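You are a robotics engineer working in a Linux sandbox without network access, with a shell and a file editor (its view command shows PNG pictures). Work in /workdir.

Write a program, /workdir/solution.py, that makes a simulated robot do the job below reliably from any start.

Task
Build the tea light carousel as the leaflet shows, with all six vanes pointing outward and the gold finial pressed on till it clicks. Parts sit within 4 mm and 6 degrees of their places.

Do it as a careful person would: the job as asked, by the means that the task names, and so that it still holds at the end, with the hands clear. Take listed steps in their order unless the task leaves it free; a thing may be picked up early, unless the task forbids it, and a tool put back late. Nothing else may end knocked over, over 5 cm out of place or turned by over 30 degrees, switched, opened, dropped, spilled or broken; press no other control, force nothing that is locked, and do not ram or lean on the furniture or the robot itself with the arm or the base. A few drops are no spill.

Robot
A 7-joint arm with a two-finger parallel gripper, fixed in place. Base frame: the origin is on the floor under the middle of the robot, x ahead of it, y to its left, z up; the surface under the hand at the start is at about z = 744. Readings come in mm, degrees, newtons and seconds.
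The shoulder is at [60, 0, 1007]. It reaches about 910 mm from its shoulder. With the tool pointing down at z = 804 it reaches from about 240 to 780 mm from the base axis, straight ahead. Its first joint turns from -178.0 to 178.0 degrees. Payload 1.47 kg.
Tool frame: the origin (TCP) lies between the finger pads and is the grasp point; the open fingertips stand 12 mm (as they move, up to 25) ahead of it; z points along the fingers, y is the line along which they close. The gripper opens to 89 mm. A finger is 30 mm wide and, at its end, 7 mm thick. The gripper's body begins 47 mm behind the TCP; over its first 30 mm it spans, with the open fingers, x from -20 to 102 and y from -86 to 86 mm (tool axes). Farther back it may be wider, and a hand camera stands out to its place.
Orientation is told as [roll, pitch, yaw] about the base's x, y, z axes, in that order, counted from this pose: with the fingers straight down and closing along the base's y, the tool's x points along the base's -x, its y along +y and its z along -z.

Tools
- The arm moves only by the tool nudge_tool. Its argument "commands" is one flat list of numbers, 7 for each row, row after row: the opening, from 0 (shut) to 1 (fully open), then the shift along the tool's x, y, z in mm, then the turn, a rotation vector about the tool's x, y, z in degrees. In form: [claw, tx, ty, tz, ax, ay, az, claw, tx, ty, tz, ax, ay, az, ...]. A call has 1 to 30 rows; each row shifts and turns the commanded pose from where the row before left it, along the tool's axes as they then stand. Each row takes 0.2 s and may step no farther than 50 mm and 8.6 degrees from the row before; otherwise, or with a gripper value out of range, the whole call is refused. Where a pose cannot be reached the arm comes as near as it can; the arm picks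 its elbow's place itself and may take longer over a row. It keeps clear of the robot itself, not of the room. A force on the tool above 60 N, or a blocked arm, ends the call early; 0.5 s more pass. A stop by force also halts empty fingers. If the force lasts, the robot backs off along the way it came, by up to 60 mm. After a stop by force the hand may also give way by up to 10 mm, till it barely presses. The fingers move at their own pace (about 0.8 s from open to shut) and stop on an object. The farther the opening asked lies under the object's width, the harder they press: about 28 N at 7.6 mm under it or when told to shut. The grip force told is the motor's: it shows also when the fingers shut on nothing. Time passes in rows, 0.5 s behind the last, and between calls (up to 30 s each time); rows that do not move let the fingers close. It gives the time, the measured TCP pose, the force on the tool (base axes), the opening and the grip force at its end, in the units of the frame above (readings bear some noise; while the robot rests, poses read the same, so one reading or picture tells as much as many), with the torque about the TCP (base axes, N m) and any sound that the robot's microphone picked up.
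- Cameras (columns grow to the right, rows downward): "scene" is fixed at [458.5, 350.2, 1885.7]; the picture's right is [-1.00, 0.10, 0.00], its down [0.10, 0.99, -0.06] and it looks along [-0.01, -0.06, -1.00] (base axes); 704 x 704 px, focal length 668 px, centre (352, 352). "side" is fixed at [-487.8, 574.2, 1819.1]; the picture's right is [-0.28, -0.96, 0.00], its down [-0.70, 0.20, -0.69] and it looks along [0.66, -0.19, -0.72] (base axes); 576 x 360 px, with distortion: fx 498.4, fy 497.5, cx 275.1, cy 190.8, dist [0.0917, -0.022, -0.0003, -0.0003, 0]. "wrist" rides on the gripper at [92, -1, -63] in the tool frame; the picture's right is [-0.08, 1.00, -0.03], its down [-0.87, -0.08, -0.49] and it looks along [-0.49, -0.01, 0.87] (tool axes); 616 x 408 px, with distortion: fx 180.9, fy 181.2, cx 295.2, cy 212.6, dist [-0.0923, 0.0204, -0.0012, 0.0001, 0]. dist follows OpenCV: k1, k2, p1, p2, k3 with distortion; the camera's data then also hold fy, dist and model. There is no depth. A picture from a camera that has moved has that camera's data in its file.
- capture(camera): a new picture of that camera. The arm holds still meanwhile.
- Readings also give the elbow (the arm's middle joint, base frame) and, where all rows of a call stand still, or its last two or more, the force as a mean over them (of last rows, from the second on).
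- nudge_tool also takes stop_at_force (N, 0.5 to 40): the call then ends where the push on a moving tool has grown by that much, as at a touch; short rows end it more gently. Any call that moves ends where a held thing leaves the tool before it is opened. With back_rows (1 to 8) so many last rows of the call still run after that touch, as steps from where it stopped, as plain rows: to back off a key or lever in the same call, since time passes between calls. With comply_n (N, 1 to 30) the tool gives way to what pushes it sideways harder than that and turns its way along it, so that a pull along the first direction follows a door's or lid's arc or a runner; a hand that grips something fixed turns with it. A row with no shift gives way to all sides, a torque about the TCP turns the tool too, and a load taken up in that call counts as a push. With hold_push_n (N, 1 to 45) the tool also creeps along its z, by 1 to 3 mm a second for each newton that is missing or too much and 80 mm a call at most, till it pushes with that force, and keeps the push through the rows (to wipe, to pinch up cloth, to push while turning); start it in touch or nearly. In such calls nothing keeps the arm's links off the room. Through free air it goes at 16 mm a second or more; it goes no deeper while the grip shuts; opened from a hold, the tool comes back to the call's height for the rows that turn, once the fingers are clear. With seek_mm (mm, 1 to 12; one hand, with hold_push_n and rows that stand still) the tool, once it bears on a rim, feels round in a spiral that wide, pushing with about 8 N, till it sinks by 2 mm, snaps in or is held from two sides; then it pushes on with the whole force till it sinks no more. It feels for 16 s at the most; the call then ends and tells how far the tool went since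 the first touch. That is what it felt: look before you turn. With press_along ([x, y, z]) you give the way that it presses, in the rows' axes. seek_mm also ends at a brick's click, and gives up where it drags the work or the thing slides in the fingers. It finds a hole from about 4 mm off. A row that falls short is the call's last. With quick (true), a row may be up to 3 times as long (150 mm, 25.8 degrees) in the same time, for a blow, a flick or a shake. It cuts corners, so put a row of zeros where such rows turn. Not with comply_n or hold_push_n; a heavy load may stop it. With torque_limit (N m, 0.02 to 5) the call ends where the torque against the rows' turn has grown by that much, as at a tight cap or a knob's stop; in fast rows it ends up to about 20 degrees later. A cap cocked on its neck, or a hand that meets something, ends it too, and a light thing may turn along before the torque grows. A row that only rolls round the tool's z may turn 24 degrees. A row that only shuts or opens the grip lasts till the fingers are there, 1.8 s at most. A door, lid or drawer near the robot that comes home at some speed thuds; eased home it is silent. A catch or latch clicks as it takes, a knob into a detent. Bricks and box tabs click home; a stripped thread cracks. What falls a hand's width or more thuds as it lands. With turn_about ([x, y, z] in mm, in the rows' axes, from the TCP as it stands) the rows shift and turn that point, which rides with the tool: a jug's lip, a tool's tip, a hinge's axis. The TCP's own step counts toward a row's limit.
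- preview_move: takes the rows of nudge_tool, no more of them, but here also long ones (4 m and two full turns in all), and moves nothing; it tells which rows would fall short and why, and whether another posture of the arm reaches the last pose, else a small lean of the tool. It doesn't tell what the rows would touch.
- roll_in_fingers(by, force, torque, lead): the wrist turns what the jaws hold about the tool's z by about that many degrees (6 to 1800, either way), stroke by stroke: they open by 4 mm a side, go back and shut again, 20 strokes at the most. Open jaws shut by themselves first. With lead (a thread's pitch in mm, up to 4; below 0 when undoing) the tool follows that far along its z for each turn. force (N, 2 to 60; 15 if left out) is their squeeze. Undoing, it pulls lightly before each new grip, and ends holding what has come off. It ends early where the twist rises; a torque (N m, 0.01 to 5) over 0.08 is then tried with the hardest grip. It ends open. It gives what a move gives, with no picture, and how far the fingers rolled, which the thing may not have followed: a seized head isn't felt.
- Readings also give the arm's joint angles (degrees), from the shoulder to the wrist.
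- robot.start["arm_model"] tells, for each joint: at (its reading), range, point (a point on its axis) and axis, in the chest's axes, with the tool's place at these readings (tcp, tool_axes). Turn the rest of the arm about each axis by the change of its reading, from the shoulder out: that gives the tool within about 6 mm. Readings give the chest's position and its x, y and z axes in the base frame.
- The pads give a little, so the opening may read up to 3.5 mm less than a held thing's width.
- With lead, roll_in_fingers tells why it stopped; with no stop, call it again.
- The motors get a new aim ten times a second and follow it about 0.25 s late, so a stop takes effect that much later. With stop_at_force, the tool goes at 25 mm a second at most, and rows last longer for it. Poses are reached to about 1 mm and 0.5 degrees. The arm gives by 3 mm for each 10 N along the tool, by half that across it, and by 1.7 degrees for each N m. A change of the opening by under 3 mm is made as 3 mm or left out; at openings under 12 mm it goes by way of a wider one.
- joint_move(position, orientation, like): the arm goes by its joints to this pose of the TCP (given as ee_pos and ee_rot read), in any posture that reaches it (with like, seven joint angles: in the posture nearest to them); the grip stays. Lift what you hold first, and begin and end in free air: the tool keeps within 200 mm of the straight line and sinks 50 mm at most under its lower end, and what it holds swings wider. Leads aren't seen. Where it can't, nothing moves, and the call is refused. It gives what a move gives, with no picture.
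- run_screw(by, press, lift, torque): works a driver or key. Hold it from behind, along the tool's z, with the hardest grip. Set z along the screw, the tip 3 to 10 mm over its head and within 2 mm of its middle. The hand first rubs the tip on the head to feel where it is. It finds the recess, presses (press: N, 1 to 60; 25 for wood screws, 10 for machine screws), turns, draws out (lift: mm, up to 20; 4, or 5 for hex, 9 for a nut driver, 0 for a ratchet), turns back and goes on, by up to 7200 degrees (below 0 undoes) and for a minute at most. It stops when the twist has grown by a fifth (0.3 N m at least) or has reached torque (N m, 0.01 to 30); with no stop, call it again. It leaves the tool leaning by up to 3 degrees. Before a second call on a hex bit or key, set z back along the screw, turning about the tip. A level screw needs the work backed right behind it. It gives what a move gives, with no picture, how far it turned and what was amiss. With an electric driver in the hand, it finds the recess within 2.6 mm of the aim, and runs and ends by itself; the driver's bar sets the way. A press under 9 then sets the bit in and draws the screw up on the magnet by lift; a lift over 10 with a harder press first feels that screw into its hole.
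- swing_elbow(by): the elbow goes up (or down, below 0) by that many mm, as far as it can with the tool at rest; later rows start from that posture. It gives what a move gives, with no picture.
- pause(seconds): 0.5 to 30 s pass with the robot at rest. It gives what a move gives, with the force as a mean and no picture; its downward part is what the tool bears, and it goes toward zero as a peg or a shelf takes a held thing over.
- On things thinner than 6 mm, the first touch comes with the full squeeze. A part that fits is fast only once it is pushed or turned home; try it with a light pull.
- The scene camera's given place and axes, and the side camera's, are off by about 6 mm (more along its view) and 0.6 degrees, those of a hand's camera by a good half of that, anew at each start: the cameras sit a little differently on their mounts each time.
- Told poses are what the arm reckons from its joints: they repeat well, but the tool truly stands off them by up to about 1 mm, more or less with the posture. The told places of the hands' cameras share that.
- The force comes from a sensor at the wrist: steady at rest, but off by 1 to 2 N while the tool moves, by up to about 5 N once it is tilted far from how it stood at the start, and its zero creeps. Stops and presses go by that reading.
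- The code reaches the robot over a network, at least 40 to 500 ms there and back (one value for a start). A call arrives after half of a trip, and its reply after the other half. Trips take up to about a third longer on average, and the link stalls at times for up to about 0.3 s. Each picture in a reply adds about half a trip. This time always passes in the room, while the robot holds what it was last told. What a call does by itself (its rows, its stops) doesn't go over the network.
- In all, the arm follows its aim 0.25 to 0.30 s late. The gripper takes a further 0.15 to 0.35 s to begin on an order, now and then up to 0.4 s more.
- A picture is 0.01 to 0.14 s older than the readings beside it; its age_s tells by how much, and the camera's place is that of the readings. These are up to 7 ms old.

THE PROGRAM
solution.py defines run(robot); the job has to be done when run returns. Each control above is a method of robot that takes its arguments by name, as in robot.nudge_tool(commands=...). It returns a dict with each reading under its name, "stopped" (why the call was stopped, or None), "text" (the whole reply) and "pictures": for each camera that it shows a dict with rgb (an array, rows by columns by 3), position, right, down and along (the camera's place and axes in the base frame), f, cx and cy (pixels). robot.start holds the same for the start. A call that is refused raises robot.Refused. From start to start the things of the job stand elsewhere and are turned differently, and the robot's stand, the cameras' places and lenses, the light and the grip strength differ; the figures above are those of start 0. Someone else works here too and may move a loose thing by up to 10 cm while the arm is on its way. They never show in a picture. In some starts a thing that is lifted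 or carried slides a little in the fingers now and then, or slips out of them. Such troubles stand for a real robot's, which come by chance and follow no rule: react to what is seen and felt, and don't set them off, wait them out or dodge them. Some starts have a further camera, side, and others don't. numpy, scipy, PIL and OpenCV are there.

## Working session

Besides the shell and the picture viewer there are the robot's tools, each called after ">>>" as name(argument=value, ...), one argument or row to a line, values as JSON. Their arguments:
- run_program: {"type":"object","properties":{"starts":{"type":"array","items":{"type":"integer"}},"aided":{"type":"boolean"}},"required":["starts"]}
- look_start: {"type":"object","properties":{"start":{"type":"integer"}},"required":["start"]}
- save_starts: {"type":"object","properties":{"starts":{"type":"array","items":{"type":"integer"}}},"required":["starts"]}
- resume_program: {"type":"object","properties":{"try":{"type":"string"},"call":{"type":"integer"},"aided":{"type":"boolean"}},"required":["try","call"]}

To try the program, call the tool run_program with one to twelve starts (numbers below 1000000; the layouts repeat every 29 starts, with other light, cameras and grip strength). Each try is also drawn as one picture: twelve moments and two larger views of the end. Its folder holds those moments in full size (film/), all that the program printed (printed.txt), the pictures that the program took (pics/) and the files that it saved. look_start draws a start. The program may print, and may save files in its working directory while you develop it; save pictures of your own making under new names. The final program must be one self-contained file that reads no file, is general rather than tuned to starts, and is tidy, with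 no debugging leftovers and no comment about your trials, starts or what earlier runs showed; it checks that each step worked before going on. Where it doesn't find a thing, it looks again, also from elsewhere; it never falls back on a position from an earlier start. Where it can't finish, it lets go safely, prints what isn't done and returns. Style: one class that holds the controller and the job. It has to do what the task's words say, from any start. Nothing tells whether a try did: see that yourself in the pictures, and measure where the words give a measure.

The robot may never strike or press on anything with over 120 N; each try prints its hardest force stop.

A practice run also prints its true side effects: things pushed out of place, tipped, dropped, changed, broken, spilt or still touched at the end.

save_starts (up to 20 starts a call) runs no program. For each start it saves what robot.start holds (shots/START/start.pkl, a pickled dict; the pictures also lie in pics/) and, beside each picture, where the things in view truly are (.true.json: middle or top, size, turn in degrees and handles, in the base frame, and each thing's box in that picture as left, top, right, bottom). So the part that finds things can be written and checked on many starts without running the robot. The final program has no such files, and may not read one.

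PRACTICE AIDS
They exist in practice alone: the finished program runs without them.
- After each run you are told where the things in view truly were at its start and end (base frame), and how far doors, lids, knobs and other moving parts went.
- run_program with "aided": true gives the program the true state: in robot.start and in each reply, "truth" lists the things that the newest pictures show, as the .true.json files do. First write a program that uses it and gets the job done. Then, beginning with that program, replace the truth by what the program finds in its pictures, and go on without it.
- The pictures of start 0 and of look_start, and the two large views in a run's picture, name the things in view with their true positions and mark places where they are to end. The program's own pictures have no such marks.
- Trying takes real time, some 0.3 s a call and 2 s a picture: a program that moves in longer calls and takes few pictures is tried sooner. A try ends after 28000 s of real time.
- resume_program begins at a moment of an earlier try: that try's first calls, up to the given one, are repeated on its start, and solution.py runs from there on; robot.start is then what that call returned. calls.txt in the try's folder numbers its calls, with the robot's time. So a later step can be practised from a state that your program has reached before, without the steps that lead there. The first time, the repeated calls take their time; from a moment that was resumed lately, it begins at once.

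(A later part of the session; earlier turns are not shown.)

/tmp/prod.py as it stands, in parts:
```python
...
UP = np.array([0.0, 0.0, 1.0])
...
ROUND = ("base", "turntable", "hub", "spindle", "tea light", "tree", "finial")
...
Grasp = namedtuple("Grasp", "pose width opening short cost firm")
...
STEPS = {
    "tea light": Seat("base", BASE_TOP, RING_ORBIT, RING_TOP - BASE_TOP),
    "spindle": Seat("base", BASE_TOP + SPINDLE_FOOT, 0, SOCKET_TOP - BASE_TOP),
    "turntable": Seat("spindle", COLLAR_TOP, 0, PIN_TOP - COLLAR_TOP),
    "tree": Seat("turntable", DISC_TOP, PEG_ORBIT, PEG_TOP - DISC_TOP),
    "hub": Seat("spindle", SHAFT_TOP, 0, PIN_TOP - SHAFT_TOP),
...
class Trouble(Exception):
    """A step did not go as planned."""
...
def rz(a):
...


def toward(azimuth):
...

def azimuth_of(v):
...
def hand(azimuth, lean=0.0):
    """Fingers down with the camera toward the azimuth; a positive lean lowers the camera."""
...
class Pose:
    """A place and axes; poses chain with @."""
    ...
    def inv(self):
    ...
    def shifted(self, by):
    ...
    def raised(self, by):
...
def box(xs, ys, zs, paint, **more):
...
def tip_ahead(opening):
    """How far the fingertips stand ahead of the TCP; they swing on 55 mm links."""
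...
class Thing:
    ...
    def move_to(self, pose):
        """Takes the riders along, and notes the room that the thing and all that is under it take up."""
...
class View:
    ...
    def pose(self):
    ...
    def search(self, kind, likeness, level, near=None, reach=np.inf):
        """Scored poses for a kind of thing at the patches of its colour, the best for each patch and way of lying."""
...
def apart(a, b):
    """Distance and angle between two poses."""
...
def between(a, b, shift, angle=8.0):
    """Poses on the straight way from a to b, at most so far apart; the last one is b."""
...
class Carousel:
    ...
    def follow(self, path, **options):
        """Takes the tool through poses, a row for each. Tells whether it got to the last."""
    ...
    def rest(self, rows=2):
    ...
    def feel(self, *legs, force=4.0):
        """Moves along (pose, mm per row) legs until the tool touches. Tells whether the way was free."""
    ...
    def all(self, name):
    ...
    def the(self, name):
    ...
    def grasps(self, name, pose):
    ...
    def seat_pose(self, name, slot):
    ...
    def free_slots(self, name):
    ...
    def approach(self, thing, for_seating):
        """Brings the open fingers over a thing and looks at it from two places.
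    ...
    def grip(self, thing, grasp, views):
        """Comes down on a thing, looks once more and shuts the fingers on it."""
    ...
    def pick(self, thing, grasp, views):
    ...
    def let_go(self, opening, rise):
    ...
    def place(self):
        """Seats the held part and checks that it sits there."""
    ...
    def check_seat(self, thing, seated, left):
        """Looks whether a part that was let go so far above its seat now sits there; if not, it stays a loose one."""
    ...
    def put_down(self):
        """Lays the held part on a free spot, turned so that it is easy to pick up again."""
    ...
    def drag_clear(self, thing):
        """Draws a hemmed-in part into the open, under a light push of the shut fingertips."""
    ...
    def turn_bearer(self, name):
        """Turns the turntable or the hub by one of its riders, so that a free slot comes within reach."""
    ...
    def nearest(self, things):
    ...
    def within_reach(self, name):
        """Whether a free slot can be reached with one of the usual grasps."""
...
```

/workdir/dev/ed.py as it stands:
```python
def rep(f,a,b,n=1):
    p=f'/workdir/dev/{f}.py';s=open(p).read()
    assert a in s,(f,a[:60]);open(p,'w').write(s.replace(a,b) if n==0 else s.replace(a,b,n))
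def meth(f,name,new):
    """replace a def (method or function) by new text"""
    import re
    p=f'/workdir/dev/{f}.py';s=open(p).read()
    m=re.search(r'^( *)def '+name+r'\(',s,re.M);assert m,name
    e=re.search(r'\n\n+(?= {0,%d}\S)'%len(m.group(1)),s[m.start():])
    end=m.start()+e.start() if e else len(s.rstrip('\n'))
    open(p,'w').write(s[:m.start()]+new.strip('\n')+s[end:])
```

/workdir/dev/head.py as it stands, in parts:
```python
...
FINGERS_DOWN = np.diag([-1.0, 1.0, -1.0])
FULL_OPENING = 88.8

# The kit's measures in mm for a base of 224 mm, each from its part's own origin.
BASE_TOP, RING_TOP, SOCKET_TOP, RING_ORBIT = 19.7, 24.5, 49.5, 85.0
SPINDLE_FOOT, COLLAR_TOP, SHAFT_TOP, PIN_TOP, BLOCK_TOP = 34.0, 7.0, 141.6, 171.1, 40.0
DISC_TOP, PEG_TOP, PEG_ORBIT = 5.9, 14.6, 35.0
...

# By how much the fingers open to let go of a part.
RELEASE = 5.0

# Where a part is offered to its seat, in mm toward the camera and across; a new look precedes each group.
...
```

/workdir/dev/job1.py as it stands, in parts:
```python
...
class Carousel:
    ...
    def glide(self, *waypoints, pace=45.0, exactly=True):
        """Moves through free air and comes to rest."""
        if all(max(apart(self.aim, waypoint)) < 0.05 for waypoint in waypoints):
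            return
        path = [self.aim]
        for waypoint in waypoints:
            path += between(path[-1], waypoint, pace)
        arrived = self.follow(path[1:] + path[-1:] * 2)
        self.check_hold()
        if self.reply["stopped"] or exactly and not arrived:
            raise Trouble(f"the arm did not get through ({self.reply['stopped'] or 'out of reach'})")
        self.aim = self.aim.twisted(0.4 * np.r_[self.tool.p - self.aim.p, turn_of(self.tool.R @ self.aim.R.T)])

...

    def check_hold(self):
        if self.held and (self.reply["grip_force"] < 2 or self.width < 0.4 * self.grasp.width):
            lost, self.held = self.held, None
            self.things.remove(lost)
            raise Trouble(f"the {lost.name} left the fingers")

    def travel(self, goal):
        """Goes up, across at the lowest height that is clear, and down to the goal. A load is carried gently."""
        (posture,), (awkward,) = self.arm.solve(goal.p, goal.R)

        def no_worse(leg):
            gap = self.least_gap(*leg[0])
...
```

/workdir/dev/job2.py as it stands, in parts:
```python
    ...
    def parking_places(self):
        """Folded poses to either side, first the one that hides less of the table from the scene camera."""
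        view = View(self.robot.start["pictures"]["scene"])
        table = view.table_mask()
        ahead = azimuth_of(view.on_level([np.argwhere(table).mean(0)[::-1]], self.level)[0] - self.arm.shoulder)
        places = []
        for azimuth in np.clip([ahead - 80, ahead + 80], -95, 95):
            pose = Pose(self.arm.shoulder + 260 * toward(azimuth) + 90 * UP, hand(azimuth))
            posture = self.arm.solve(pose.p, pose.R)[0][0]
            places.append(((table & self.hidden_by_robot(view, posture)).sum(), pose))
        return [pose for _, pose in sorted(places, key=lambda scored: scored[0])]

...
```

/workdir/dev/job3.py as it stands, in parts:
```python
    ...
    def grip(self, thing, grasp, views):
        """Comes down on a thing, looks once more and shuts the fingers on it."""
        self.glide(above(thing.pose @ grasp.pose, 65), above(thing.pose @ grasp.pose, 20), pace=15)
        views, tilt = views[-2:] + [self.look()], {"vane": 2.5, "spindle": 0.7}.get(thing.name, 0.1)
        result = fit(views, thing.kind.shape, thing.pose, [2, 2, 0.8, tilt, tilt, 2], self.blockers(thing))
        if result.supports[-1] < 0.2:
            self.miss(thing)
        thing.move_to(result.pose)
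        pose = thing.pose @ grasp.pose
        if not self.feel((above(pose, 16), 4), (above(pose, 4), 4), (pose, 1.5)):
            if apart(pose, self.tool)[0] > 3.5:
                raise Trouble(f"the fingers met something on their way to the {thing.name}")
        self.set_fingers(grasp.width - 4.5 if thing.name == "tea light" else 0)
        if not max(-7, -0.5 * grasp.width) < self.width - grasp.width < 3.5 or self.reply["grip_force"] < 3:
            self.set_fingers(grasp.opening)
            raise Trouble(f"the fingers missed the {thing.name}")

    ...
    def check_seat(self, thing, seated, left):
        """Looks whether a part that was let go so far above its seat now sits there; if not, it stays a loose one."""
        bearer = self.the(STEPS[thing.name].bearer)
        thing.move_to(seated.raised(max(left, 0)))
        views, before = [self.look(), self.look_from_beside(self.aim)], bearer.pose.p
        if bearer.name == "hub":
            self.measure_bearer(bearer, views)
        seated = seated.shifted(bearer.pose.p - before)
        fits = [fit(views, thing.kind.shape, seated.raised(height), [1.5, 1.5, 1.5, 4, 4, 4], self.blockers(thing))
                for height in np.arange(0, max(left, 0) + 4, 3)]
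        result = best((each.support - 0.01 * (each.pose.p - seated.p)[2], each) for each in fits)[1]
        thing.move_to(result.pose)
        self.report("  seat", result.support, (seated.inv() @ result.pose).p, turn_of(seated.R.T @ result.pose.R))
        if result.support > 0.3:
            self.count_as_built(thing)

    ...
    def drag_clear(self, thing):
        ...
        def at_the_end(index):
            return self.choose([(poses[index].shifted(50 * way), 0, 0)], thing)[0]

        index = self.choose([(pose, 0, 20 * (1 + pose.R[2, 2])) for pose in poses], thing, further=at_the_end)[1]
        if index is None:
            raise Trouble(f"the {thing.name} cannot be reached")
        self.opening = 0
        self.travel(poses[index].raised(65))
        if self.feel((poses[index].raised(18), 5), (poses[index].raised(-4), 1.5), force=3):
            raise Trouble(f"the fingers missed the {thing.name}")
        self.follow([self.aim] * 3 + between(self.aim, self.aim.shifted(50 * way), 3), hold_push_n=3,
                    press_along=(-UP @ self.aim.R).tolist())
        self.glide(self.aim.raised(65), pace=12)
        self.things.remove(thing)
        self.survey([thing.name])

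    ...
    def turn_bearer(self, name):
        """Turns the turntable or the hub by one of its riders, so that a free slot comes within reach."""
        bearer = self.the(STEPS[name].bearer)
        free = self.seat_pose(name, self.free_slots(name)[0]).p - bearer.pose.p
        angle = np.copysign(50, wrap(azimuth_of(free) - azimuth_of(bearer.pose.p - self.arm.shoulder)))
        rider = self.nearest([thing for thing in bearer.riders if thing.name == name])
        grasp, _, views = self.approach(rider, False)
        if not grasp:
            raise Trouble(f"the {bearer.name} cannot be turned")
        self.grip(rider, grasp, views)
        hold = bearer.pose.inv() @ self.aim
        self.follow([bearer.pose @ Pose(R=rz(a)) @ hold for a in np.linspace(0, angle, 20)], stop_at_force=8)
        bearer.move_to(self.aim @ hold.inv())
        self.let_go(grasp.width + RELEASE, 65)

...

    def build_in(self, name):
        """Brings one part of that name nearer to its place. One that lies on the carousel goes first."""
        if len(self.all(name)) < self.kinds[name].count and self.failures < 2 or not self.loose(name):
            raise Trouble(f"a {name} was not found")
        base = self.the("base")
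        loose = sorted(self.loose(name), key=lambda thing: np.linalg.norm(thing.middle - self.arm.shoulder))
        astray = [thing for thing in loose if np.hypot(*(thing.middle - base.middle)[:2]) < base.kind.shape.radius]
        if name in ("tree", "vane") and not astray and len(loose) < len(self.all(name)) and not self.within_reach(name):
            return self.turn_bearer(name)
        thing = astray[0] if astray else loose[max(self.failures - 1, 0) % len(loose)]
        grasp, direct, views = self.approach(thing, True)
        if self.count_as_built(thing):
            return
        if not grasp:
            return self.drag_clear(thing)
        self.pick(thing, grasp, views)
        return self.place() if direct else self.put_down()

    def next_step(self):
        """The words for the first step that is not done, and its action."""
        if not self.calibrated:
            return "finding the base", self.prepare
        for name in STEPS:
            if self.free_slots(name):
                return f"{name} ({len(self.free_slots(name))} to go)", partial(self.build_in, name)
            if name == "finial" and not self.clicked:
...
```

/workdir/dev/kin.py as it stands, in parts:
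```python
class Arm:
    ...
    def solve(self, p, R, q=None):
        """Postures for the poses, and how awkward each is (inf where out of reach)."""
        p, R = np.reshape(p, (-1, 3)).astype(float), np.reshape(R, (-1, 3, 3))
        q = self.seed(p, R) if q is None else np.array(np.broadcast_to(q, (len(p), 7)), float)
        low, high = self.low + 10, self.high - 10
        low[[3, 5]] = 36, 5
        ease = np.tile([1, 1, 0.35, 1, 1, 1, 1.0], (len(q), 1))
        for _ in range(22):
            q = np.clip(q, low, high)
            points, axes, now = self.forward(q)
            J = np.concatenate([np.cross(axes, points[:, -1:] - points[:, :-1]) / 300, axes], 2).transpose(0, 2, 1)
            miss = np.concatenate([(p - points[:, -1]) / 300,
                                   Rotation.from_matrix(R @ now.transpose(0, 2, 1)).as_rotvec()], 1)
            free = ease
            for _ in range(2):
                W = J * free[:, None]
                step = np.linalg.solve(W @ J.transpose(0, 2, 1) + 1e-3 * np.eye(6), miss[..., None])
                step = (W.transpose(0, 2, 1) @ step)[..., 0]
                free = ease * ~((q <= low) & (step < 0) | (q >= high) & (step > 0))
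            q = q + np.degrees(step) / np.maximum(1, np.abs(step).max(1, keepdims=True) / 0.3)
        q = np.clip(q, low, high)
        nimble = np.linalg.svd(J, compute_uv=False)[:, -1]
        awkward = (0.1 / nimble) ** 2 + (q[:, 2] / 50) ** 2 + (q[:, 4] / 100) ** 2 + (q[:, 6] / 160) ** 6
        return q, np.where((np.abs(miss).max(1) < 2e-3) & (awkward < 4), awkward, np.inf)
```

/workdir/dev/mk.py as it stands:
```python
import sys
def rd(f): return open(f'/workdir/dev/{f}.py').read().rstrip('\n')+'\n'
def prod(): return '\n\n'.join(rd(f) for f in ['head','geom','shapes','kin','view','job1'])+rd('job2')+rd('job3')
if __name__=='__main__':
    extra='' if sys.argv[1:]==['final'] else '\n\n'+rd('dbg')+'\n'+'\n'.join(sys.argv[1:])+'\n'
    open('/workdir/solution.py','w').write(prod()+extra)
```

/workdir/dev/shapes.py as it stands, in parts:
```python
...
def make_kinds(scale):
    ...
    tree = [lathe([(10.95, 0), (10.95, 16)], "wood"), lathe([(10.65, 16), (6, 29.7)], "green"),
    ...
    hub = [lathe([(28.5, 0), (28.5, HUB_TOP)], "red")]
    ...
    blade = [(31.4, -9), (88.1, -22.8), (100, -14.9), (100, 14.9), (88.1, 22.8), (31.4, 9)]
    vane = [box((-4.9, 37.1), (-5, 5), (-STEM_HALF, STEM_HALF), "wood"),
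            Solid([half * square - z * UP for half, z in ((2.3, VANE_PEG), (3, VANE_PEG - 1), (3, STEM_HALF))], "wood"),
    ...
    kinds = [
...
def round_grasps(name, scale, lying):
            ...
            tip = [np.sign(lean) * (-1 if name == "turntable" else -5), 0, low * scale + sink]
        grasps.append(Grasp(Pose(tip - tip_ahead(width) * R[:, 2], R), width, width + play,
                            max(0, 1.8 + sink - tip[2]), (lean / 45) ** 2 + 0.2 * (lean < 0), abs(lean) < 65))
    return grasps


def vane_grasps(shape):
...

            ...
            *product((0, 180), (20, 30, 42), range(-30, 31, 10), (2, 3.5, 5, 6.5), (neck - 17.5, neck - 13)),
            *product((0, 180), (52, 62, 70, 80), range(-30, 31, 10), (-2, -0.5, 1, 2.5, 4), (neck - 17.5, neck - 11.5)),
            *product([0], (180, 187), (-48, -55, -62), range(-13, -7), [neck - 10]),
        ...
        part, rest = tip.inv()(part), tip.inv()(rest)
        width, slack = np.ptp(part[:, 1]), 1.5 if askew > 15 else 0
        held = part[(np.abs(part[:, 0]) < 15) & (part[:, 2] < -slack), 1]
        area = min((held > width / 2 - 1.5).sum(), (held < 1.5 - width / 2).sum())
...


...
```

```bash
cd /workdir && python3 - <<'E'
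import glob,re
for d in sorted(glob.glob('runs/02[01]*')):
    L=open(d+'/printed.txt').read().split('\n');part=None;out={}
    for i,l in enumerate(L):
        if 'calibrated' in l: s=float(l.split()[3])
        if '=====' in l: part=l.split('=====')[1].strip()
        m=re.search(r'fingers 0.0 ([\d.]+)',l)
        if m: out.setdefault(part,[]).append('%.1f'%(float(m.group(1))/s))
    print(d[5:],' | '.join(k[:4]+' '+' '.join(v) for k,v in out.items()))
E
cat dev/t7.py; dev/w 21 12 440 500; dev/w 21 8 518 545
```

```text
020_start2 spin 14.0 | turn 26.0 | tree 22.2 22.2 22.2 21.7 | hub 58.1 | fini 19.9 | vane 10.9 10.9 10.9 10.9 10.9 11.5
020_start4 spin 13.8 | turn 25.1 | tree 21.8 21.8 21.8 21.8 21.4 | hub 57.4 | fini 19.8 19.4 | vane 10.9 11.3 10.9 10.9 10.9 10.9 10.9
020_start5 spin 13.7 | turn 25.1 | tree 21.7 21.7 21.7 21.7 | hub 56.8 | fini 19.8 19.4 | vane 11.3 11.0 11.0 11.0 11.0 11.0
020_start6 spin 13.6 | turn 25.7 | tree 21.8 21.3 21.3 21.8 | hub 57.0 57.2 | fini 20.0 | vane 11.0 11.0 11.0 11.0 11.0 15.9 16.1 11.0 11.0
021_start10 spin 14.0 | turn 24.5 | tree 21.8 21.8 21.8 21.8 | hub 57.6 | fini 20.1 19.4 | vane 10.9 10.9 10.9 10.9 10.9 10.9
021_start11 spin 14.0 | turn 25.1 | tree 21.8 21.8 21.8 21.8 | hub 57.4 | fini 19.6 19.6 | vane 11.1 11.1 11.1 11.1 11.1 11.1 11.1 11.8 11.1
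021_start12 spin 13.9 | turn 25.0 | tree 21.6 21.6 21.6 21.6 | hub 57.0 | fini 20.1 | vane 11.5 11.1 11.1 0.0 16.0 11.1 11.1 11.1 11.1
021_start7 spin 13.9 | turn 0.0 25.9 | tree 21.9 21.9 21.9 21.9 | hub 57.9 | fini 20.0 | vane 11.1 11.1 11.1 11.1 11.1 11.1 11.1 12.6 11.1
021_start8 spin 13.8 | turn 25.1 | tree 21.9 21.9 21.9 21.9 | hub 57.7 | fini 19.8 | vane 10.9 10.9 10.9 10.9 12.4 10.9 0.0 0.0 14.2 10.9
021_start9 spin 14.2 | turn 26.2 | tree 21.9 21.5 21.9 21.9 | hub 57.5 | fini 20.2 | vane 11.2 11.2 11.2 11.2 11.2 11.2
exec(open('dev/t5.py').read())
import io,contextlib
R=Run((13,1));j,v=R.at(157,'after',Dry);tab(j)
j.things=[t for t in j.things if t.name in('base','leaflet','block','rack')];built(j,'vane')
K=j.kinds['vane'];t=Thing(K,Pose());spots=j.free_spots(60);j.things.append(t)
j.report=lambda *a:None
for i,rest in enumerate(K.rests):
    if i==2: continue
    for r in (420,600,740):
        out=''
        az=azimuth_of(spots[0]-j.arm.shoulder)
        for yaw in range(0,360,30):
            t.move_to(Pose((j.arm.shoulder+r*toward(az))*[1,1,0]+j.level*UP,rz(az+yaw))@K.centred(rest))
            c,g=j.plan_picking(t,False)
            out+=' --' if not g else ' %2.0f'%c
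        print(i,r,out)
440 fingers 15.93 16.1 0.1 F [0.5, -0.2, 0.0]
445 bearer [-0.16 -0.01 0.15] [-0.32 -0.47 0.3 ] tilt [ 0.77 -0.14] [0.7 0.77]
445 seat 0.78 [ 0.57 -0.56 0.2 ] [-1.17 2.58 -0.41]
445 ===== vane
445 plan True inf cpu 0.3
445 plan False 13.71 az 75 z [-0.27 -0.23 -0.94] gc 6.4 cpu 0.6
451 recognise vane {} True 1.11 [ 632. -177. 759.] [-0.92 0.46 1.94] 0.86
451 plan True inf cpu 0.4
451 plan False 20.74 az 72 z [-0.27 -0.09 -0.96] gc 12.5 cpu 0.6
454 feel True off [0.4 0.76 0.21] F [0.7, -0.5, 0.2]
455 fingers 0.0 0.0 21.7 F [0.8, 1.2, 10.8]
456 fingers 21.98 22.4 0.0 F [0.0, -0.6, 2.8]
vane (3 to go): the fingers missed the vane.
457 feel False off [-2.2 -0.33 -7.59] F [0.8, -0.5, -0.1]
461 survey {}
461 ===== vane
461 plan True inf cpu 0.3
461 plan False 9.86 az 72 z [-0.3 -0.1 -0.95] gc 5.7 cpu 0.6
468 recognise vane {} True 1.13 [ 636. -181. 759.] [ 3.78 -3.65 -0.02] 0.86
468 plan True inf cpu 0.3
468 plan False 11.61 az 72 z [-0.27 -0.09 -0.96] gc 5.7 cpu 0.5
471 feel True off [ 0.15 -0.23 0.08] F [0.6, -0.5, 0.2]
472 fingers 0.0 15.6 27.9 F [0.7, -0.3, 0.9]
474 PUTDOWN
478 feel True off [-0.11 -0.35 -0.43] F [-0.1, 0.7, -1.1]
479 fingers 21.98 22.4 0.1 F [-0.5, 0.3, -1.3]
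480 ===== vane
480 plan True 7.13 az -90 z [-0.48 0.15 -0.86] gc 1.9 cpu 1.4
485 recognise vane {} True 1.11 [ 338. -397. 759.] [ 0.35 -1.15 -0.01] 0.86
485 plan True 6.99 az -90 z [-0.49 0.15 -0.86] gc 1.9 cpu 1.4
488 feel True off [ 0.05 -0.27 0.09] F [1.3, -0.3, 0.7]
489 fingers 0.0 10.8 28.2 F [1.2, -0.1, 0.6]
497 bearer [ 0.21 -0.4 -0.06] [-0.08 -0.19 -1.72] tilt [ 0.58 -0.08] [0.71 0.83]
499 bearer [-0.24 -0.04 -0.16] [-0.33 0.54 0.02] tilt [1.12 0.26] [0.71 0.82 0.7 ]
500 feel True off [ 0.32 -0.33 1.38] F [0.0, 0.1, 1.5]
522 bearer [ 0.65 -0.94 -0.2 ] [-0.18 0.08 2.3 ] tilt [0.65 0.76] [0.51 0.59]
522 seat 0.46 [-0.26 0.84 -0.08] [ 0.22 -2.5 -0.38]
522 ===== vane
522 plan True inf cpu 0.0
522 plan False 7.4 az -15 z [-0.05 0.42 -0.91] gc 5.4 cpu 0.3
528 recognise vane {} True 0.956 [172. 780. 750.] [ 0.38 -0.77 0. ] 0.86
528 plan True inf cpu 0.0
528 plan False 7.22 az -15 z [-0.05 0.42 -0.91] gc 5.4 cpu 0.3
531 feel True off [-0.05 -0.95 0.49] F [-0.4, 0.2, -0.2]
532 fingers 0.0 0.0 22.9 F [-0.2, 0.6, 5.6]
533 fingers 22.33 22.0 0.1 F [-0.5, 0.4, -0.1]
vane (1 to go): the fingers missed the vane.
534 feel False off [-0.71 -1.95 -6. ] F [-0.5, 0.2, -0.1]
REFUSED 536 joint_move it found no way there; nothing moved
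539 survey {}
539 ===== vane
539 plan True inf cpu 0.0
539 plan False 7.28 az -15 z [-0.06 0.42 -0.91] gc 5.4 cpu 0.3
```

```bash
cd /workdir && dev/w 21 8 539 600; dev/x "
for r,s,n in ((21,8,530),(21,8,548),(21,12,453),(21,12,470)):
    R=Run((r,s));n=min(R.L,key=lambda k:abs(k-n)+100*(R.L[k]['by']!='grip'));j,v=R.at(n,'after')
    t=min(j.loose('vane'),key=lambda t:np.linalg.norm(t.middle-j.tool.p))
    g=t.pose.inv()@above(j.tool,-20);tip=g([0,0,tip_ahead(15)]);y=g.R[:,1]
    print(s,n,'tip',tip,'roll',np.degrees(np.arctan2(y[2],y[1])),'z',g.R[:,2],'depth',(tip*[0,1,1])@unit(g.R[:,2]*[0,1,1]),t.pose.p-j.level*UP,Rotation.from_matrix(t.pose.R).as_euler('xyz',degrees=True))
"
```

```text
539 survey {}
539 ===== vane
539 plan True inf cpu 0.0
539 plan False 7.28 az -15 z [-0.06 0.42 -0.91] gc 5.4 cpu 0.3
547 recognise vane {} True 0.979 [171. 783. 750.] [-1.1 2.95 0. ] 0.86
547 plan True inf cpu 0.0
547 plan False 7.19 az -15 z [-0.06 0.42 -0.91] gc 5.4 cpu 0.2
550 feel True off [-0.01 0.86 0.26] F [-0.5, 0.4, 0.1]
551 fingers 0.0 0.0 22.9 F [-0.5, 0.1, 6.0]
552 fingers 22.33 22.0 0.1 F [-0.5, 0.1, 0.0]
vane (1 to go): the fingers missed the vane.
553 feel False off [ 0.05 -2.6 -6.79] F [-0.5, 0.2, -0.4]
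REFUSED 555 joint_move it found no way there; nothing moved
558 survey {}
558 ===== vane
558 plan True inf cpu 0.0
558 plan False 8.04 az -19 z [ 0.1 0.36 -0.93] gc 6.5 cpu 0.2
566 recognise vane {} True 0.964 [171. 786. 750.] [-0.2 3.51 -0.01] 0.86
566 plan True inf cpu 0.0
566 plan False 8.78 az -18 z [ 0.1 0.36 -0.93] gc 6.5 cpu 0.2
569 feel True off [0.1 0.01 0.57] F [-0.6, 0.4, 0.0]
570 fingers 0.0 14.1 27.8 F [-0.7, 0.6, 0.1]
571 inhand False [0.77 0.12 0.27] [-0.29 0.14 -0.88]
572 PUTDOWN
577 feel True off [0.94 0.64 0.88] F [-0.4, 0.2, 0.0]
578 fingers 22.33 22.8 0.1 F [-0.3, 0.0, 0.1]
579 ===== vane
579 plan True 12.71 az 105 z [ 0.51 -0.02 -0.86] gc 1.9 cpu 0.8
584 recognise vane {} True 0.964 [114. 534. 750.] [3.5 0.71 0.01] 0.86
584 plan True 10.99 az 107 z [ 0.51 -0. -0.86] gc 1.4 cpu 0.8
587 feel True off [-0.03 0.69 -0.43] F [-0.4, 0.2, 0.2]
588 fingers 0.0 10.8 27.9 F [-0.4, 0.1, 0.5]
589 inhand False [-0.07 0.21 -0.12] [-1.14 -0.19 0.4 ]
596 bearer [-1.03 0.97 -0.13] [0.33 0. 0.33] tilt [0.65 0.43] [0.7 0.62]
598 bearer [-0.14 -0.07 0.08] [-0.11 0.21 -0.02] tilt [0.86 0.55] [0.69 0.62 0.62]
599 feel True off [0.26 0.34 1.41] F [-0.7, 0.0, 2.3]
600 fingers 14.92 14.8 0.1 F [-0.6, 0.1, 0.1]
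8 530 tip [13.52  1.94 -1.38] roll -127.4789193894282 z [ 0.01  0.79 -0.61] depth 2.3806207300503233 [172.28 779.81  18.69] [-29.34  10.49 -15.01]
8 549 tip [13.7   1.42 -1.14] roll -127.78942886342978 z [-0.    0.79 -0.61] depth 1.822526385296132 [171.15 782.77  18.63] [-29.62  10.32 -14.92]
12 453 tip [13.75  0.97 -1.84] roll -140.034267065954 z [ 0.02  0.64 -0.77] depth 2.0327771247101962 [ 631.82 -176.87   18.19] [-27.18  11.26  71.93]
12 470 tip [13.59  3.28 -3.54] roll -139.75150136337314 z [ 0.03  0.65 -0.76] depth 4.822412197864597 [ 635.55 -180.48   18.28] [-27.22  11.34  71.79]
```

```bash
cd /workdir && cp -r dev /tmp/dev_bak_$(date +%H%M) && dev/x "exec(open('dev/t7.py').read())" > /tmp/before.txt; python3 - <<'E'
exec(open('/workdir/dev/ed.py').read())
rep('shapes','box((-4.9, 37.1), (-5, 5),','box((-4.9, 37.1), (-5.4, 5.4),')
rep('shapes','(-2, -0.5, 1, 2.5, 4), (neck','(-0.5, 1, 2.5, 4, 5.5), (neck')
rep('shapes','''        width, slack = np.ptp(part[:, 1]), 1.5 if askew > 15 else 0
        held = part[(np.abs(part[:, 0]) < 15) & (part[:, 2] < -slack), 1]''','''        width, slack = np.ptp(part[:, 1]), 1.5 if askew > 15 else 0
        held = part[(np.abs(part[:, 0]) < 15) & (part[:, 2] < -2.2 * slack), 1]''')
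E
dev/x "exec(open('dev/t7.py').read())
from collections import defaultdict
D=defaultdict(list)
for g in j.grasps_of_vanes:
    y=g.pose.R[:,1];tip=g.pose([0,0,tip_ahead(g.width)])
    if abs(g.pose.R[0,2])<0.01 and g.pose.R[0,0]>0.5: D[round(wrap(np.degrees(np.arctan2(y[2],y[1]))+180))].append('%.1f/%.0f:%.1f'%((tip*[0,1,1])@g.pose.R[:,2],tip[0],g.cost))
for k,v in D.items(): print(k,*v)
" > /tmp/after.txt; paste /tmp/before.txt /tmp/after.txt
```

```text
0 420   3  3  4  5  5  4  3  3  3  3  3  3	0 420   3  3  4  5  5  4  3  3  3  3  3  3
0 600   3  3  3  3  4  4  3  4  4  4  3  3	0 600   3  3  3  3  4  4  3  4  4  4  3  3
0 740   3  3  3  3  3  4  5  8  8  7  7  5	0 740   3  3  3  3  3  4  5  8  8  9  9  5
1 420   4  5  6  6  6  4  4  4  4  4  4  4	1 420   4  5  6  7  6  4  4  4  4  4  4  4
1 600   4  4  5  6  5  5  5  7  6  6  6  4	1 600   4  4  5  6  5  5  5  7  7  7  7  4
1 740   4  4  4  4  5  5  9  8  7  7  7  8	1 740   4  4  4  4  5  5  9  9 10 10 12  9
3 420   4  4  4  4  4  5  5  5  4  4  4  4	3 420   4  4  4  4  4  5  5  5  5  4  4  4
3 600   4  4  4  4  4  5  5  5  4  4  4  4	3 600   4  4  4  4  4  5  5  5  5  4  4  4
3 740  --  9  9  9 10 13 14 15 -- -- -- --	3 740  -- 12 12 12  7  7  7  7  7 -- -- --
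4 420  16 13 12 11 11 11 11 11 11 13 19 20	4 420  16 13 12 11 11 11 11 11 11 13 24 20
4 600  12 12 11 10 14 25 25 25 25 10 10 12	4 600  13 13 11 10 14 25 25 25 25 10 10 12
4 740  12 11 10 24 25 28 28 -- 26 26 10 10	4 740  12 12 10 24 25 28 29 -- 26 26 10 10
5 420  26 26 27 26 26 26 26 26 26 26 26 26	5 420  26 26 27 26 26 26 26 26 26 26 26 26
5 600  26 26 26 26 26 26 26 26 26 26 26 26	5 600  26 26 26 26 26 26 26 26 26 26 26 26
5 740  26 26 26 26 26 29 -- -- -- -- -- 27	5 740  26 26 26 26 26 29 -- -- -- -- -- 27
	0 -1.0/13:1.9 0.5/13:1.4 2.0/13:1.2 3.5/13:1.0
	6 -1.0/13:2.3 0.5/13:2.0 2.0/13:1.6 3.5/13:1.5
	12 -1.0/13:10.7 0.5/13:4.1 2.0/13:3.2 3.5/13:2.4
	20 5.0/13:6.2 6.5/13:3.7
	30 5.0/13:6.8 6.5/13:4.2
	42 3.5/13:12.5 3.5/18:12.5 5.0/13:7.1 5.0/18:7.1
	52 2.5/13:12.3
	-180 -4.0/13:24.6 -2.0/13:22.4 0.0/13:21.6 2.0/13:21.2
```

```bash
cd /workdir && dev/w 21 11 500 760 | grep -v "bearer\|inhand\|plan True" | head -70; dev/w 19 1 0 2000 | grep -A12 DRAG | head -30
```

```text
502 feel True off [ 0.84 -0.01 2.53] F [0.2, 0.6, 2.2]
vane (4 to go): the fingers missed the vane.
503 feel True off [ 0.24 -0.21 0.33] F [0.1, 0.3, -0.7]
507 survey {}
507 ===== vane
507 plan False inf cpu 0.7
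513 recognise vane {} True 0.89 [ 505. -269. 752.] [ 0.12 -0.17 -0. ] 0.86
513 plan False inf cpu 0.7
513 DRAG [ 504.99 -269.02 752.33]
516 feel False off [ 0.52 -0.17 2.73] F [0.2, 0.3, 2.8]
vane (4 to go): the arm did not get through (out of reach).
519 feel True off [-0.36 0.76 0.8 ] F [0.4, 0.3, -0.4]
522 survey {}
522 ===== vane
529 recognise vane {} True 0.957 [644. 62. 752.] [-0.37 0.16 0.01] 0.86
532 feel True off [ 0.28 -0.6 0.04] F [0.2, 0.3, -0.8]
533 fingers 0.0 10.8 28.0 F [0.4, 0.1, -0.5]
544 feel False off [ 0.46 -0.57 3.06] F [-0.1, 0.3, 0.2]
545 fingers 14.74 14.7 0.1 F [-0.4, 0.5, -0.4]
550 seat 0.78 [-0.07 -0.29 0.96] [1.75 2.15 0.13]
550 ===== vane
550 plan False inf cpu 0.8
556 recognise vane {} True 0.89 [ 505. -270. 752.] [ 0.05 -0.77 0. ] 0.86
556 plan False inf cpu 0.8
556 DRAG [ 505.04 -269.79 752.33]
vane (3 to go): the vane cannot be reached.
557 feel True off [ 0.09 -0.12 -0.09] F [0.1, 0.3, -0.5]
560 survey {}
560 ===== vane
560 plan False inf cpu 0.8
565 recognise vane {} True 0.918 [ 505. -270. 752.] [-0.12 0.23 -0.02] 0.86
565 plan False inf cpu 0.8
565 DRAG [ 504.92 -269.56 752.31]
vane (3 to go): the vane cannot be reached.
566 feel True off [-0.2 -0.23 0.41] F [0.2, 0.4, -0.6]
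569 survey {}
569 ===== vane
569 plan False 3.68 az -15 z [ 0.03 -0.41 -0.91] gc 2.1 cpu 0.2
577 recognise vane {} True 0.984 [599. 278. 752.] [0.09 0.12 0.02] 0.86
577 plan False 3.64 az -13 z [ 0. -0.5 -0.87] gc 1.7 cpu 0.2
580 feel True off [-0.15 -0.06 0.06] F [0.3, 0.0, -0.3]
581 fingers 0.0 10.8 27.7 F [0.3, 0.1, -0.3]
583 PUTDOWN
586 feel True off [0.3 0.55 0.37] F [0.5, 0.1, 0.7]
587 fingers 16.74 16.8 0.1 F [0.2, 0.2, -0.2]
588 ===== vane
588 plan False inf cpu 0.8
594 recognise vane {} True 0.934 [ 505. -270. 752.] [-0.13 -0.12 -0. ] 0.86
594 plan False inf cpu 0.8
594 DRAG [ 504.79 -269.68 752.31]
vane (3 to go): the vane cannot be reached.
595 feel True off [0.1 0.47 0.73] F [0.7, 0.2, -0.2]
598 survey {}
598 ===== vane
598 plan False 4.99 az -13 z [ 0.18 -0.46 -0.87] gc 2.3 cpu 0.2
606 recognise vane {} True 1.01 [690. 194. 752.] [0.31 0.92 0.01] 0.86
606 plan False 5.47 az -17 z [ 0.21 -0.38 -0.9 ] gc 3.5 cpu 0.2
609 feel True off [-0.36 -0.13 -0.24] F [0.3, 0.4, -0.4]
610 fingers 0.0 10.8 28.3 F [0.6, 0.1, 0.6]
612 PUTDOWN
! 615 stopped in row 10: the held thing left the tool [] [0.5, 0.2, -0.3]
vane (3 to go): the vane left the fingers.
616 feel True off [0.26 0.49 0.7 ] F [-0.2, 0.5, -0.6]
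620 survey {}
620 ===== vane
628 recognise vane {} True 0.72 [356. 342. 752.] [-0.16 -0.21 -0.01] 0.86
631 recognise vane {} True 0.78 [357. 342. 752.] [ 0.28 0.02 -0.05] 0.86
636 feel True off [0.17 0.35 0.43] F [-0.1, 0.6, -0.9]
637 fingers 0.0 10.8 27.8 F [0.0, 0.4, -0.9]
650 feel True off [-0.16 0.28 1.1 ] F [-0.7, 1.3, 1.9]
496 DRAG [591.88 412.32 761.64]
498 feel False off [ 0.23 -0.6 6.83] F [0.3, 1.1, 0.1]
REFUSED 502 joint_move it found no way there; nothing moved
505 survey {}
505 ===== vane
505 plan True inf cpu 0.1
505 plan False 9.32 az 69 z [-0.02 0.01 -1. ] gc 4.8 cpu 0.3
513 recognise vane {} True 1.09 [602. 403. 762.] [-0.25 -1.34 -0. ] 0.86
513 plan True inf cpu 0.1
513 plan False 8.77 az 69 z [-0.02 0.01 -1. ] gc 4.8 cpu 0.3
516 feel True off [0.19 0.42 0.63] F [0.6, 1.3, -0.5]
517 fingers 0.0 10.8 28.3 F [0.6, 1.0, 3.6]
518 inhand False [-0.06 0.3 -0.18] [ 0.27 0.03 -1.82]
```

```bash
cd /workdir && python3 - <<'E'
import glob,re
for d in sorted(glob.glob('runs/0*')):
    try: L=open(d+'/printed.txt').read().split('\n')
    except: continue
    part=None;g=None
    for i,l in enumerate(L):
        if '=====' in l: part=l.split('=====')[1].strip()
        m=re.match(r'(\d+) (\d+)s +fingers',l)
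        if m: g=m.groups()
        if 'left the tool' in l and g:
            n=int(l.split()[1]);C=open(d+'/calls.txt').read().split('\n')
            print(d[5:],part,'grip',g,l.strip()[:40],'|',[c[:40] for c in C if re.match(r'\s*(%d|%d)\b'%(n-1,n),c)])
E
sed -n 420,426p runs/021_start11/calls.txt | cut -c1-200; ls runs
```

```text
011_start4 tea light grip ('43', '83') ! 44 stopped in row 10: the held thing l | ['43 83.1 s nudge_tool', '44 85.8 s nudge_tool']
011_start4 tree grip ('185', '321') ! 189 stopped in row 8: the held thing l | ['188 326.8 s nudge_tool', '189 329.1 s nudge_tool']
015_start6 tree grip ('170', '316') ! 173 stopped in row 12: the held thing  | ['172 319.4 s nudge_tool', '173 322.6 s nudge_tool']
015_start6 vane grip ('415', '844') ! 424 stopped in row 1: the held thing l | ['423 856.9 s nudge_tool', '424 858.8 s nudge_tool']
015_start6 vane grip ('425', '860') ! 440 stopped in row 1: the held thing l | ['439 888.8 s nudge_tool', '440 890.7 s nudge_tool']
020_start6 hub grip ('287', '527') ! 290 stopped in row 10: the held thing  | ['289 529.9 s nudge_tool', '290 532.7 s nudge_tool']
020_start6 vane grip ('489', '894') ! 491 stopped in row 7: the held thing l | ['490 894.4 s capture', '491 896.4 s nudge_tool']
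021_start11 vane grip ('610', '1062') ! 615 stopped in row 10: the held thing  | ['614 1068.4 s nudge_tool', '615 1070.7 s nudge_tool']
420 712.0 s capture
421 714.1 s nudge_tool
422 715.5 s nudge_tool
423 715.6 s capture
424 718.4 s nudge_tool
425 721.0 s nudge_tool
426 722.7 s nudge_tool
002_start0
003_start4
004_start4
005_start0
006_start4
007_start4
008_start4
009_start4
010_start4
011_start0
011_start4
012_start0
012_start1
012_start2
013_start0
013_start1
013_start3
015_start2
015_start3
015_start5
015_start6
016_start2
017_start1
018_start1
019_start1
020_start2
020_start4
020_start5
020_start6
021_start10
021_start11
021_start12
021_start7
021_start8
021_start9
```

```bash
cd /workdir && python3 - <<'E'
exec(open('/workdir/dev/ed.py').read())
# tea light
rep('head','''# By how much the fingers open to let go of a part.
RELEASE = 5.0
''','''# By how much the fingers open to let go of a part, and how far they may squeeze a tea light's thin cup.
RELEASE, SQUEEZE = 5.0, 2.4
''')
rep('head','FULL_OPENING = 88.8\n','''FULL_OPENING = 88.8

# The robot's own mast, which the elbow has to keep away from.
MAST = np.array([-100.0, 165.0])
''')
rep('kin','''        return q, np.where''','''        awkward += (np.maximum(195 - np.hypot(*(points[:, 3, :2] - MAST).T), 0) / 25) ** 2
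        return q, np.where''')
rep('job2','260 * toward(azimuth) + 90 * UP, hand(azimuth))','260 * toward(azimuth) + 90 * UP, hand(azimuth, 15))')
rep('shapes','''        grasps.append(Grasp(Pose(tip - tip_ahead(width) * R[:, 2], R), width, width + play,
                            max(0, 1.8 + sink - tip[2]), (lean / 45) ** 2 + 0.2 * (lean < 0), abs(lean) < 65))''',
'''        short = max(1.2 * (name == "tea light"), 1.8 + sink - tip[2])
        grasps.append(Grasp(Pose(tip - tip_ahead(width) * R[:, 2], R), width, width + play, short,
                            (lean / 45) ** 2 + 0.2 * (lean < 0), abs(lean) < 65))''')
rep('job3','grasp.width - 4.5 if','grasp.width - SQUEEZE if')
rep('job3','self.reply["grip_force"] < 3:','self.reply["grip_force"] < 1.2:')
# hold
meth('job1','check_hold','''
    def check_hold(self):
        """Notices when the held part is gone. The grip also slackens briefly in a slide, so a doubt is read again."""
        for _ in range(3):
            if not self.held or self.reply["grip_force"] > 0.9 and self.width > 0.4 * self.grasp.width:
                return
            self.rest(3)
        lost, self.held = self.held, None
        self.things.remove(lost)
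        raise Trouble(f"the {lost.name} left the fingers")
''')
rep('job1','''        arrived = self.follow(path[1:] + path[-1:] * 2)
        self.check_hold()
        if self.reply["stopped"] or exactly and not arrived:
            raise Trouble(f"the arm did not get through ({self.reply['stopped'] or 'out of reach'})")''',
'''        arrived, stopped = self.follow(path[1:] + path[-1:] * 2), self.reply["stopped"]
        self.check_hold()
        if stopped or exactly and not arrived:
            raise Trouble(f"the arm did not get through ({stopped or 'out of reach'})")''')
E
grep -n "left the tool" -A3 runs/020_start6/printed.txt | head -12; grep -n "left the tool" -B1 -A3 runs/011_start4/printed.txt | cut -c1-150| head -12
dev/x "
R=Run((21,11));j,v=R.at(list(R.L)[0])
for lean in (0,10,15,20,25):
  for r in (220,260,300):
    q,a=j.arm.solve(j.arm.shoulder+r*toward(-46)+90*UP,hand(-46,lean));P_=j.arm.forward(q)[0][0]
    print(lean,r,q.round(),a,np.hypot(*(P_[3,:2]-MAST)).round(),np.hypot(*(P_[5]-P_[0])[:2]).round())
"
```

```text
146:  ! 290 stopped in row 10: the held thing left the tool [] [0.0, -0.2, 0.1]
147-hub (1 to go): the hub left the fingers.
148-291 535s   feel True off [ 0.07  0.52 -0.3 ] F [0.0, -0.1, 0.2]
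149-294 540s survey {}
--
244:  ! 491 stopped in row 7: the held thing left the tool [] [-0.2, -1.0, 1.0]
245-vane (2 to go): the vane left the fingers.
246-492 899s   feel True off [-0.   -0.42  0.04] F [-0.4, -1.1, 1.1]
247-495 904s survey {}
17-43 83s   fingers 32.86 36.8 9.3 F [-0.1, -0.1, 0.1]
18:  ! 44 stopped in row 10: the held thing left the tool [] [0.0, -0.1, 0.1]
19-tea light (4 to go): the tea light left the fingers.
20-45 88s   feel True off [ 0.1 -0.1  0. ] F [0.0, -0.2, -0.1]
21-48 94s survey {}
--
94-188 327s   feel True off [-0.29  0.03  0.5 ] F [-0.3, -0.5, -0.1]
95:  ! 189 stopped in row 8: the held thing left the tool [] [-0.3, -0.4, 0.0]
96-193 335s survey {}
97-193 335s ===== tree
98-193 335s   plan True 10.04 az 9 z [ 0.76  0.12 -0.64] gc 1.0 cpu 0.6
0 220 [[-46. -50.   0. 135.   0.  95.  -0.]] [inf] 40.0 144.0
0 260 [[-46. -42.   0. 131.   0.  91.  -0.]] [inf] 73.0 184.0
0 300 [[-46. -34.   0. 126.   0.  88.  -0.]] [inf] 109.0 224.0
10 220 [[-46. -41.   0. 129.   0. 102.  -0.]] [inf] 79.0 188.0
10 260 [[-46. -33.   0. 124.   0.  99.  -0.]] [inf] 114.0 228.0
10 300 [[-46. -25.   0. 118.   0.  97.  -0.]] [3.03] 152.0 268.0
15 220 [[-46. -36.   0. 126.   0. 106.  -0.]] [inf] 99.0 210.0
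15 260 [[-46. -29.   0. 121.   0. 103.  -0.]] [inf] 135.0 250.0
15 300 [[-46. -21.   0. 115.   0. 101.  -0.]] [0.77] 174.0 290.0
20 220 [[-46. -32.   0. 123.   0. 109.  -0.]] [inf] 119.0 233.0
20 260 [[-46. -24.   0. 117.   0. 107.  -0.]] [2.37] 157.0 273.0
20 300 [[-46. -17.   0. 111.   0. 106.  -0.]] [0.05] 196.0 313.0
25 220 [[-46. -28.   0. 120.   0. 112.  -0.]] [inf] 140.0 255.0
25 260 [[-46. -20.   0. 114.   0. 111.  -0.]] [0.49] 178.0 295.0
25 300 [[-46. -13.   0. 107.   0. 110.  -0.]] [0.05] 218.0 335.0
```

```bash
cd /workdir && python3 - <<'E'
exec(open('/workdir/dev/ed.py').read())
rep('job2','260 * toward(azimuth) + 90 * UP, hand(azimuth, 15))','265 * toward(azimuth) + 80 * UP, hand(azimuth, 20))')
meth('job3','count_as_built','''
    def slot_under(self, thing):
        """The free slot that a part is in line with, the seat's pose and the part's height over it."""
        for slot in self.free_slots(thing.name):
            seat = self.seat_pose(thing.name, slot)
            if thing.name in ROUND:
                seat = seat @ Pose(R=rz(azimuth_of(seat.R.T @ thing.pose.R[:, 0])))
            off, tilt = seat.inv()(thing.pose.p), apart(seat, thing.pose)[1]
            if np.hypot(*off[:2]) < 4 and off[2] > -4 and tilt < 12:
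                return slot, seat, off[2] + 0.3 * tilt * (thing.name == "tea light")
        return None, None, np.inf

    def count_as_built(self, thing):
        """Counts a part as built in if it sits in a free slot. Tells whether it does."""
        slot, seat, height = self.slot_under(thing)
        if height < (0.75 * STEPS["finial"].depth if thing.name == "finial" else 3.4):
            thing.move_to(seat)
            thing.bearer, thing.slot = self.the(STEPS[thing.name].bearer), slot
            thing.bearer.riders.append(thing)
        return thing.bearer is not None

    def push_home(self, thing, grasp, views):
        """Grips a part that sticks part way in its seat and pushes it down; a pull might take its bearer along."""
        seat = self.slot_under(thing)[1]
        self.grip(thing, grasp, views)
        self.feel((self.aim.raised((seat.p - thing.pose.p)[2] - 2), 1.2), force=10)
        self.let_go(grasp.width + RELEASE, 60)
        self.check_seat(thing, seat, (thing.pose.p - seat.p)[2])
''')
meth('job3','build_in','''
    def build_in(self, name):
        """Brings one part of that name nearer to its place. One on or next to the carousel goes first."""
        if len(self.all(name)) < self.kinds[name].count and self.failures < 2 or not self.loose(name):
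            raise Trouble(f"a {name} was not found")
        base = self.the("base")

        def off_base(thing):
            return np.hypot(*(thing.middle - base.middle)[:2]) - base.kind.shape.radius

        loose = sorted(self.loose(name), key=lambda thing: (min(off_base(thing), 70), self.reach_to(thing)))
        astray = off_base(loose[0]) < 0
        if name in ("tree", "vane") and not astray and len(loose) < len(self.all(name)) and not self.within_reach(name):
            return self.turn_bearer(name)
        thing = loose[0 if astray else max(self.failures - 1, 0) % len(loose)]
        grasp, direct, views = self.approach(thing, True)
        if self.count_as_built(thing):
            return None
        if grasp and name != "tea light" and self.slot_under(thing)[2] < STEPS[name].depth * self.scale - 2:
            return self.push_home(thing, grasp, views)
        if not grasp:
            return self.drag_clear(thing)
        self.pick(thing, grasp, views)
        return self.place() if direct else self.put_down()
''')
meth('job3','nearest','''
    def reach_to(self, thing):
        return np.linalg.norm(thing.middle - self.arm.shoulder)
''')
rep('job3','self.nearest([thing for thing in bearer.riders if thing.name == name])','min((thing for thing in bearer.riders if thing.name == name), key=self.reach_to)')
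rep('job3','''        if self.feel((poses[index].raised(18), 5), (poses[index].raised(-4), 1.5), force=3):
            raise Trouble(f"the fingers missed the {thing.name}")
        self.follow([self.aim] * 3 + between(self.aim, self.aim.shifted(50 * way), 3), hold_push_n=3,
                    press_along=(-UP @ self.aim.R).tolist())
''','''        if self.feel((poses[index].raised(18), 5), (poses[index].raised(-8), 1.2), force=3):
            raise Trouble(f"the fingers missed the {thing.name}")
        self.feel((self.aim.raised(-1.5), 0.5), (self.aim.raised(-1.5).shifted(50 * way), 3), force=16)
''')
E
grep -n "nearest" dev/job*.py; grep -n "^tree\|^vane\|hub is not" runs/021_start9/printed.txt | head -5; dev/w 21 9 470 530 | grep -v "plan\|inhand" | head -50
```

```text
255:vane (6 to go): the hub is not where it was.
268:vane (6 to go): the hub is not where it was.
284:vane (6 to go): the hub is not where it was.
299:vane (6 to go): the hub is not where it was.
313:vane (6 to go): the hub is not where it was.
! 472 ['heard: snap'] [-0.3, -0.5, 26.0]
473 ===== vane
479 recognise vane {} True 0.75 [379. 42. 748.] [ 0.57 1.48 -0. ] 0.86
482 recognise vane {} True 0.82 [379. 42. 748.] [0.29 0.08 0.01] 0.86
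485 feel True off [ 0.28 -0.05 0.05] F [0.1, -0.7, 0.6]
486 fingers 0.0 10.4 24.1 F [0.1, -0.7, 0.6]
495 bearer [-0.84 -1.05 -1.35] [-0.24 0.5 0.26] tilt [0.56 0.16] [0.66 0.68]
497 bearer [ 0.13 -0.01 0.05] [-0.01 -0.16 -0.02] tilt [0.4 0.17] [0.66 0.68 0.71]
498 feel False off [ 0.92 -0.08 2.57] F [0.2, -0.3, 1.1]
499 fingers 14.32 14.4 0.2 F [0.2, -0.5, 0.5]
504 bearer [ 2.94 -1.16 0.56] [ 0.33 0.56 -0.19] tilt [ 0.96 -0.16] [0.61 0.63]
504 seat 0.68 [ 0.84 -0.38 0.55] [-3.66 5.84 0.64]
504 ADOPT check_seat False
504 ===== vane
510 recognise vane {} True 0.8 [ 552. -123. 934.] [-0.44 0.08 -0.01] 0.992
513 feel True off [-0.13 0.33 0.78] F [0.2, -0.3, 0.6]
514 fingers 0.0 10.4 24.2 F [0.2, -0.2, 0.6]
! 517 ['heard: thud'] [0.1, -0.2, 0.6]
522 bearer [0. 0. 0.] [0. 0. 0.] tilt [ 0.96 -0.16] [0.05 0.08]
vane (6 to go): the hub is not where it was.
523 feel True off [-0.11 -0.55 0.87] F [0.0, -0.4, 0.2]
523 PUTDOWN
526 feel True off [0.89 0.32 0.45] F [0.1, -0.4, 1.3]
527 fingers 16.32 16.4 0.1 F [0.2, -0.3, 0.4]
```

```bash
cd /workdir && python3 -c "
import json,glob
f=sorted(glob.glob('shots/9/pics/*scene*.true.json'))[0];d=json.load(open(f))
for t in (d if isinstance(d,list) else d.get('things',d)): print(str(t)[:330])
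" | grep -i "vane" | head -3; for d in runs/020_* runs/021_*; do echo -n "${d:5} "; awk '/=====/{p=$4} p=="vane" && /  seat/' $d/printed.txt | sed -E 's/.*\] \[(.*)\]/\1/' | awk '{printf "(%.1f %.1f %.1f) ",$1,$2,$3}'; echo; done
```

```text
{'name': 'vane hub', 'centre': [299.0, 158.0, 739.0], 'size': [53.0, 54.0, 15.0], 'yaw': 101.0, 'tilt': 0, 'foot_top_z': [731.0, 746.0], 'box': [369, 223, 394, 248]}
{'name': 'wooden vane', 'centre': [525.0, 381.0, 738.0], 'size': [99.0, 39.0, 30.0], 'yaw': -113.0, 'tilt': 30, 'foot_top_z': [707.0, 768.0], 'box': [519, 268, 575, 290]}
{'name': 'wooden vane', 'centre': [366.0, 387.0, 738.0], 'size': [99.0, 39.0, 30.0], 'yaw': 109.0, 'tilt': 30, 'foot_top_z': [707.0, 768.0], 'box': [485, 188, 522, 229]}
020_start2 (0.1 3.2 1.7) (0.2 2.6 -0.0) (-0.4 2.0 0.9) (-0.9 -0.0 0.1) (-1.7 1.6 1.3) (-1.8 2.2 -0.6) 
020_start4 (2.8 0.5 -0.0) (2.5 0.7 -0.3) (-1.0 2.3 0.1) (1.1 2.7 1.4) (-0.2 2.0 0.4) (-1.3 2.1 0.9) 
020_start5 (1.3 0.2 -0.1) (0.1 0.2 -1.3) (-2.1 -0.4 0.1) (1.2 2.5 0.3) (-0.2 2.2 0.6) (-1.7 2.3 -0.5) 
020_start6 (0.1 -1.9 -0.0) (0.1 1.9 0.5) (0.5 2.4 0.7) (-1.4 2.2 -0.1) (0.3 3.0 0.9) (-2.3 2.5 0.3) 
021_start10 (-1.8 4.4 0.6) (-1.3 2.9 1.3) (-2.1 2.1 0.1) (-0.1 3.5 0.2) (-0.7 2.8 0.1) (-1.5 3.1 0.8) 
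021_start11 (-1.7 4.2 0.8) (-1.9 4.4 0.1) (1.8 2.1 0.1) (-1.3 1.9 0.1) (-1.1 4.2 -0.1) 
021_start12 (-1.9 4.2 0.1) (-0.2 3.7 1.3) (-1.2 2.6 -0.4) (-3.1 3.1 1.4) (0.1 3.1 0.0) (-1.4 3.2 0.4) 
021_start7 (-1.0 1.3 -0.6) (-1.1 3.9 0.4) (-0.4 2.8 1.3) (-0.3 3.3 -0.1) (-4.0 1.6 1.1) (-2.3 2.5 -0.5) 
021_start8 (-2.1 4.7 0.1) (0.0 3.5 1.3) (-0.4 3.2 -0.8) (-1.8 2.3 0.4) (0.2 -2.5 -0.4) (-2.3 3.3 0.2) 
021_start9 (-3.7 5.8 0.6) 
```

```bash
cd /workdir && python3 dev/mk.py && python3 -m pyflakes solution.py 2>/dev/null | head; python3 -c "import solution"; nproc; df -h /workdir | tail -1
```

```text
2
/dev/vda        252G  3.1G   79G   4% /
```

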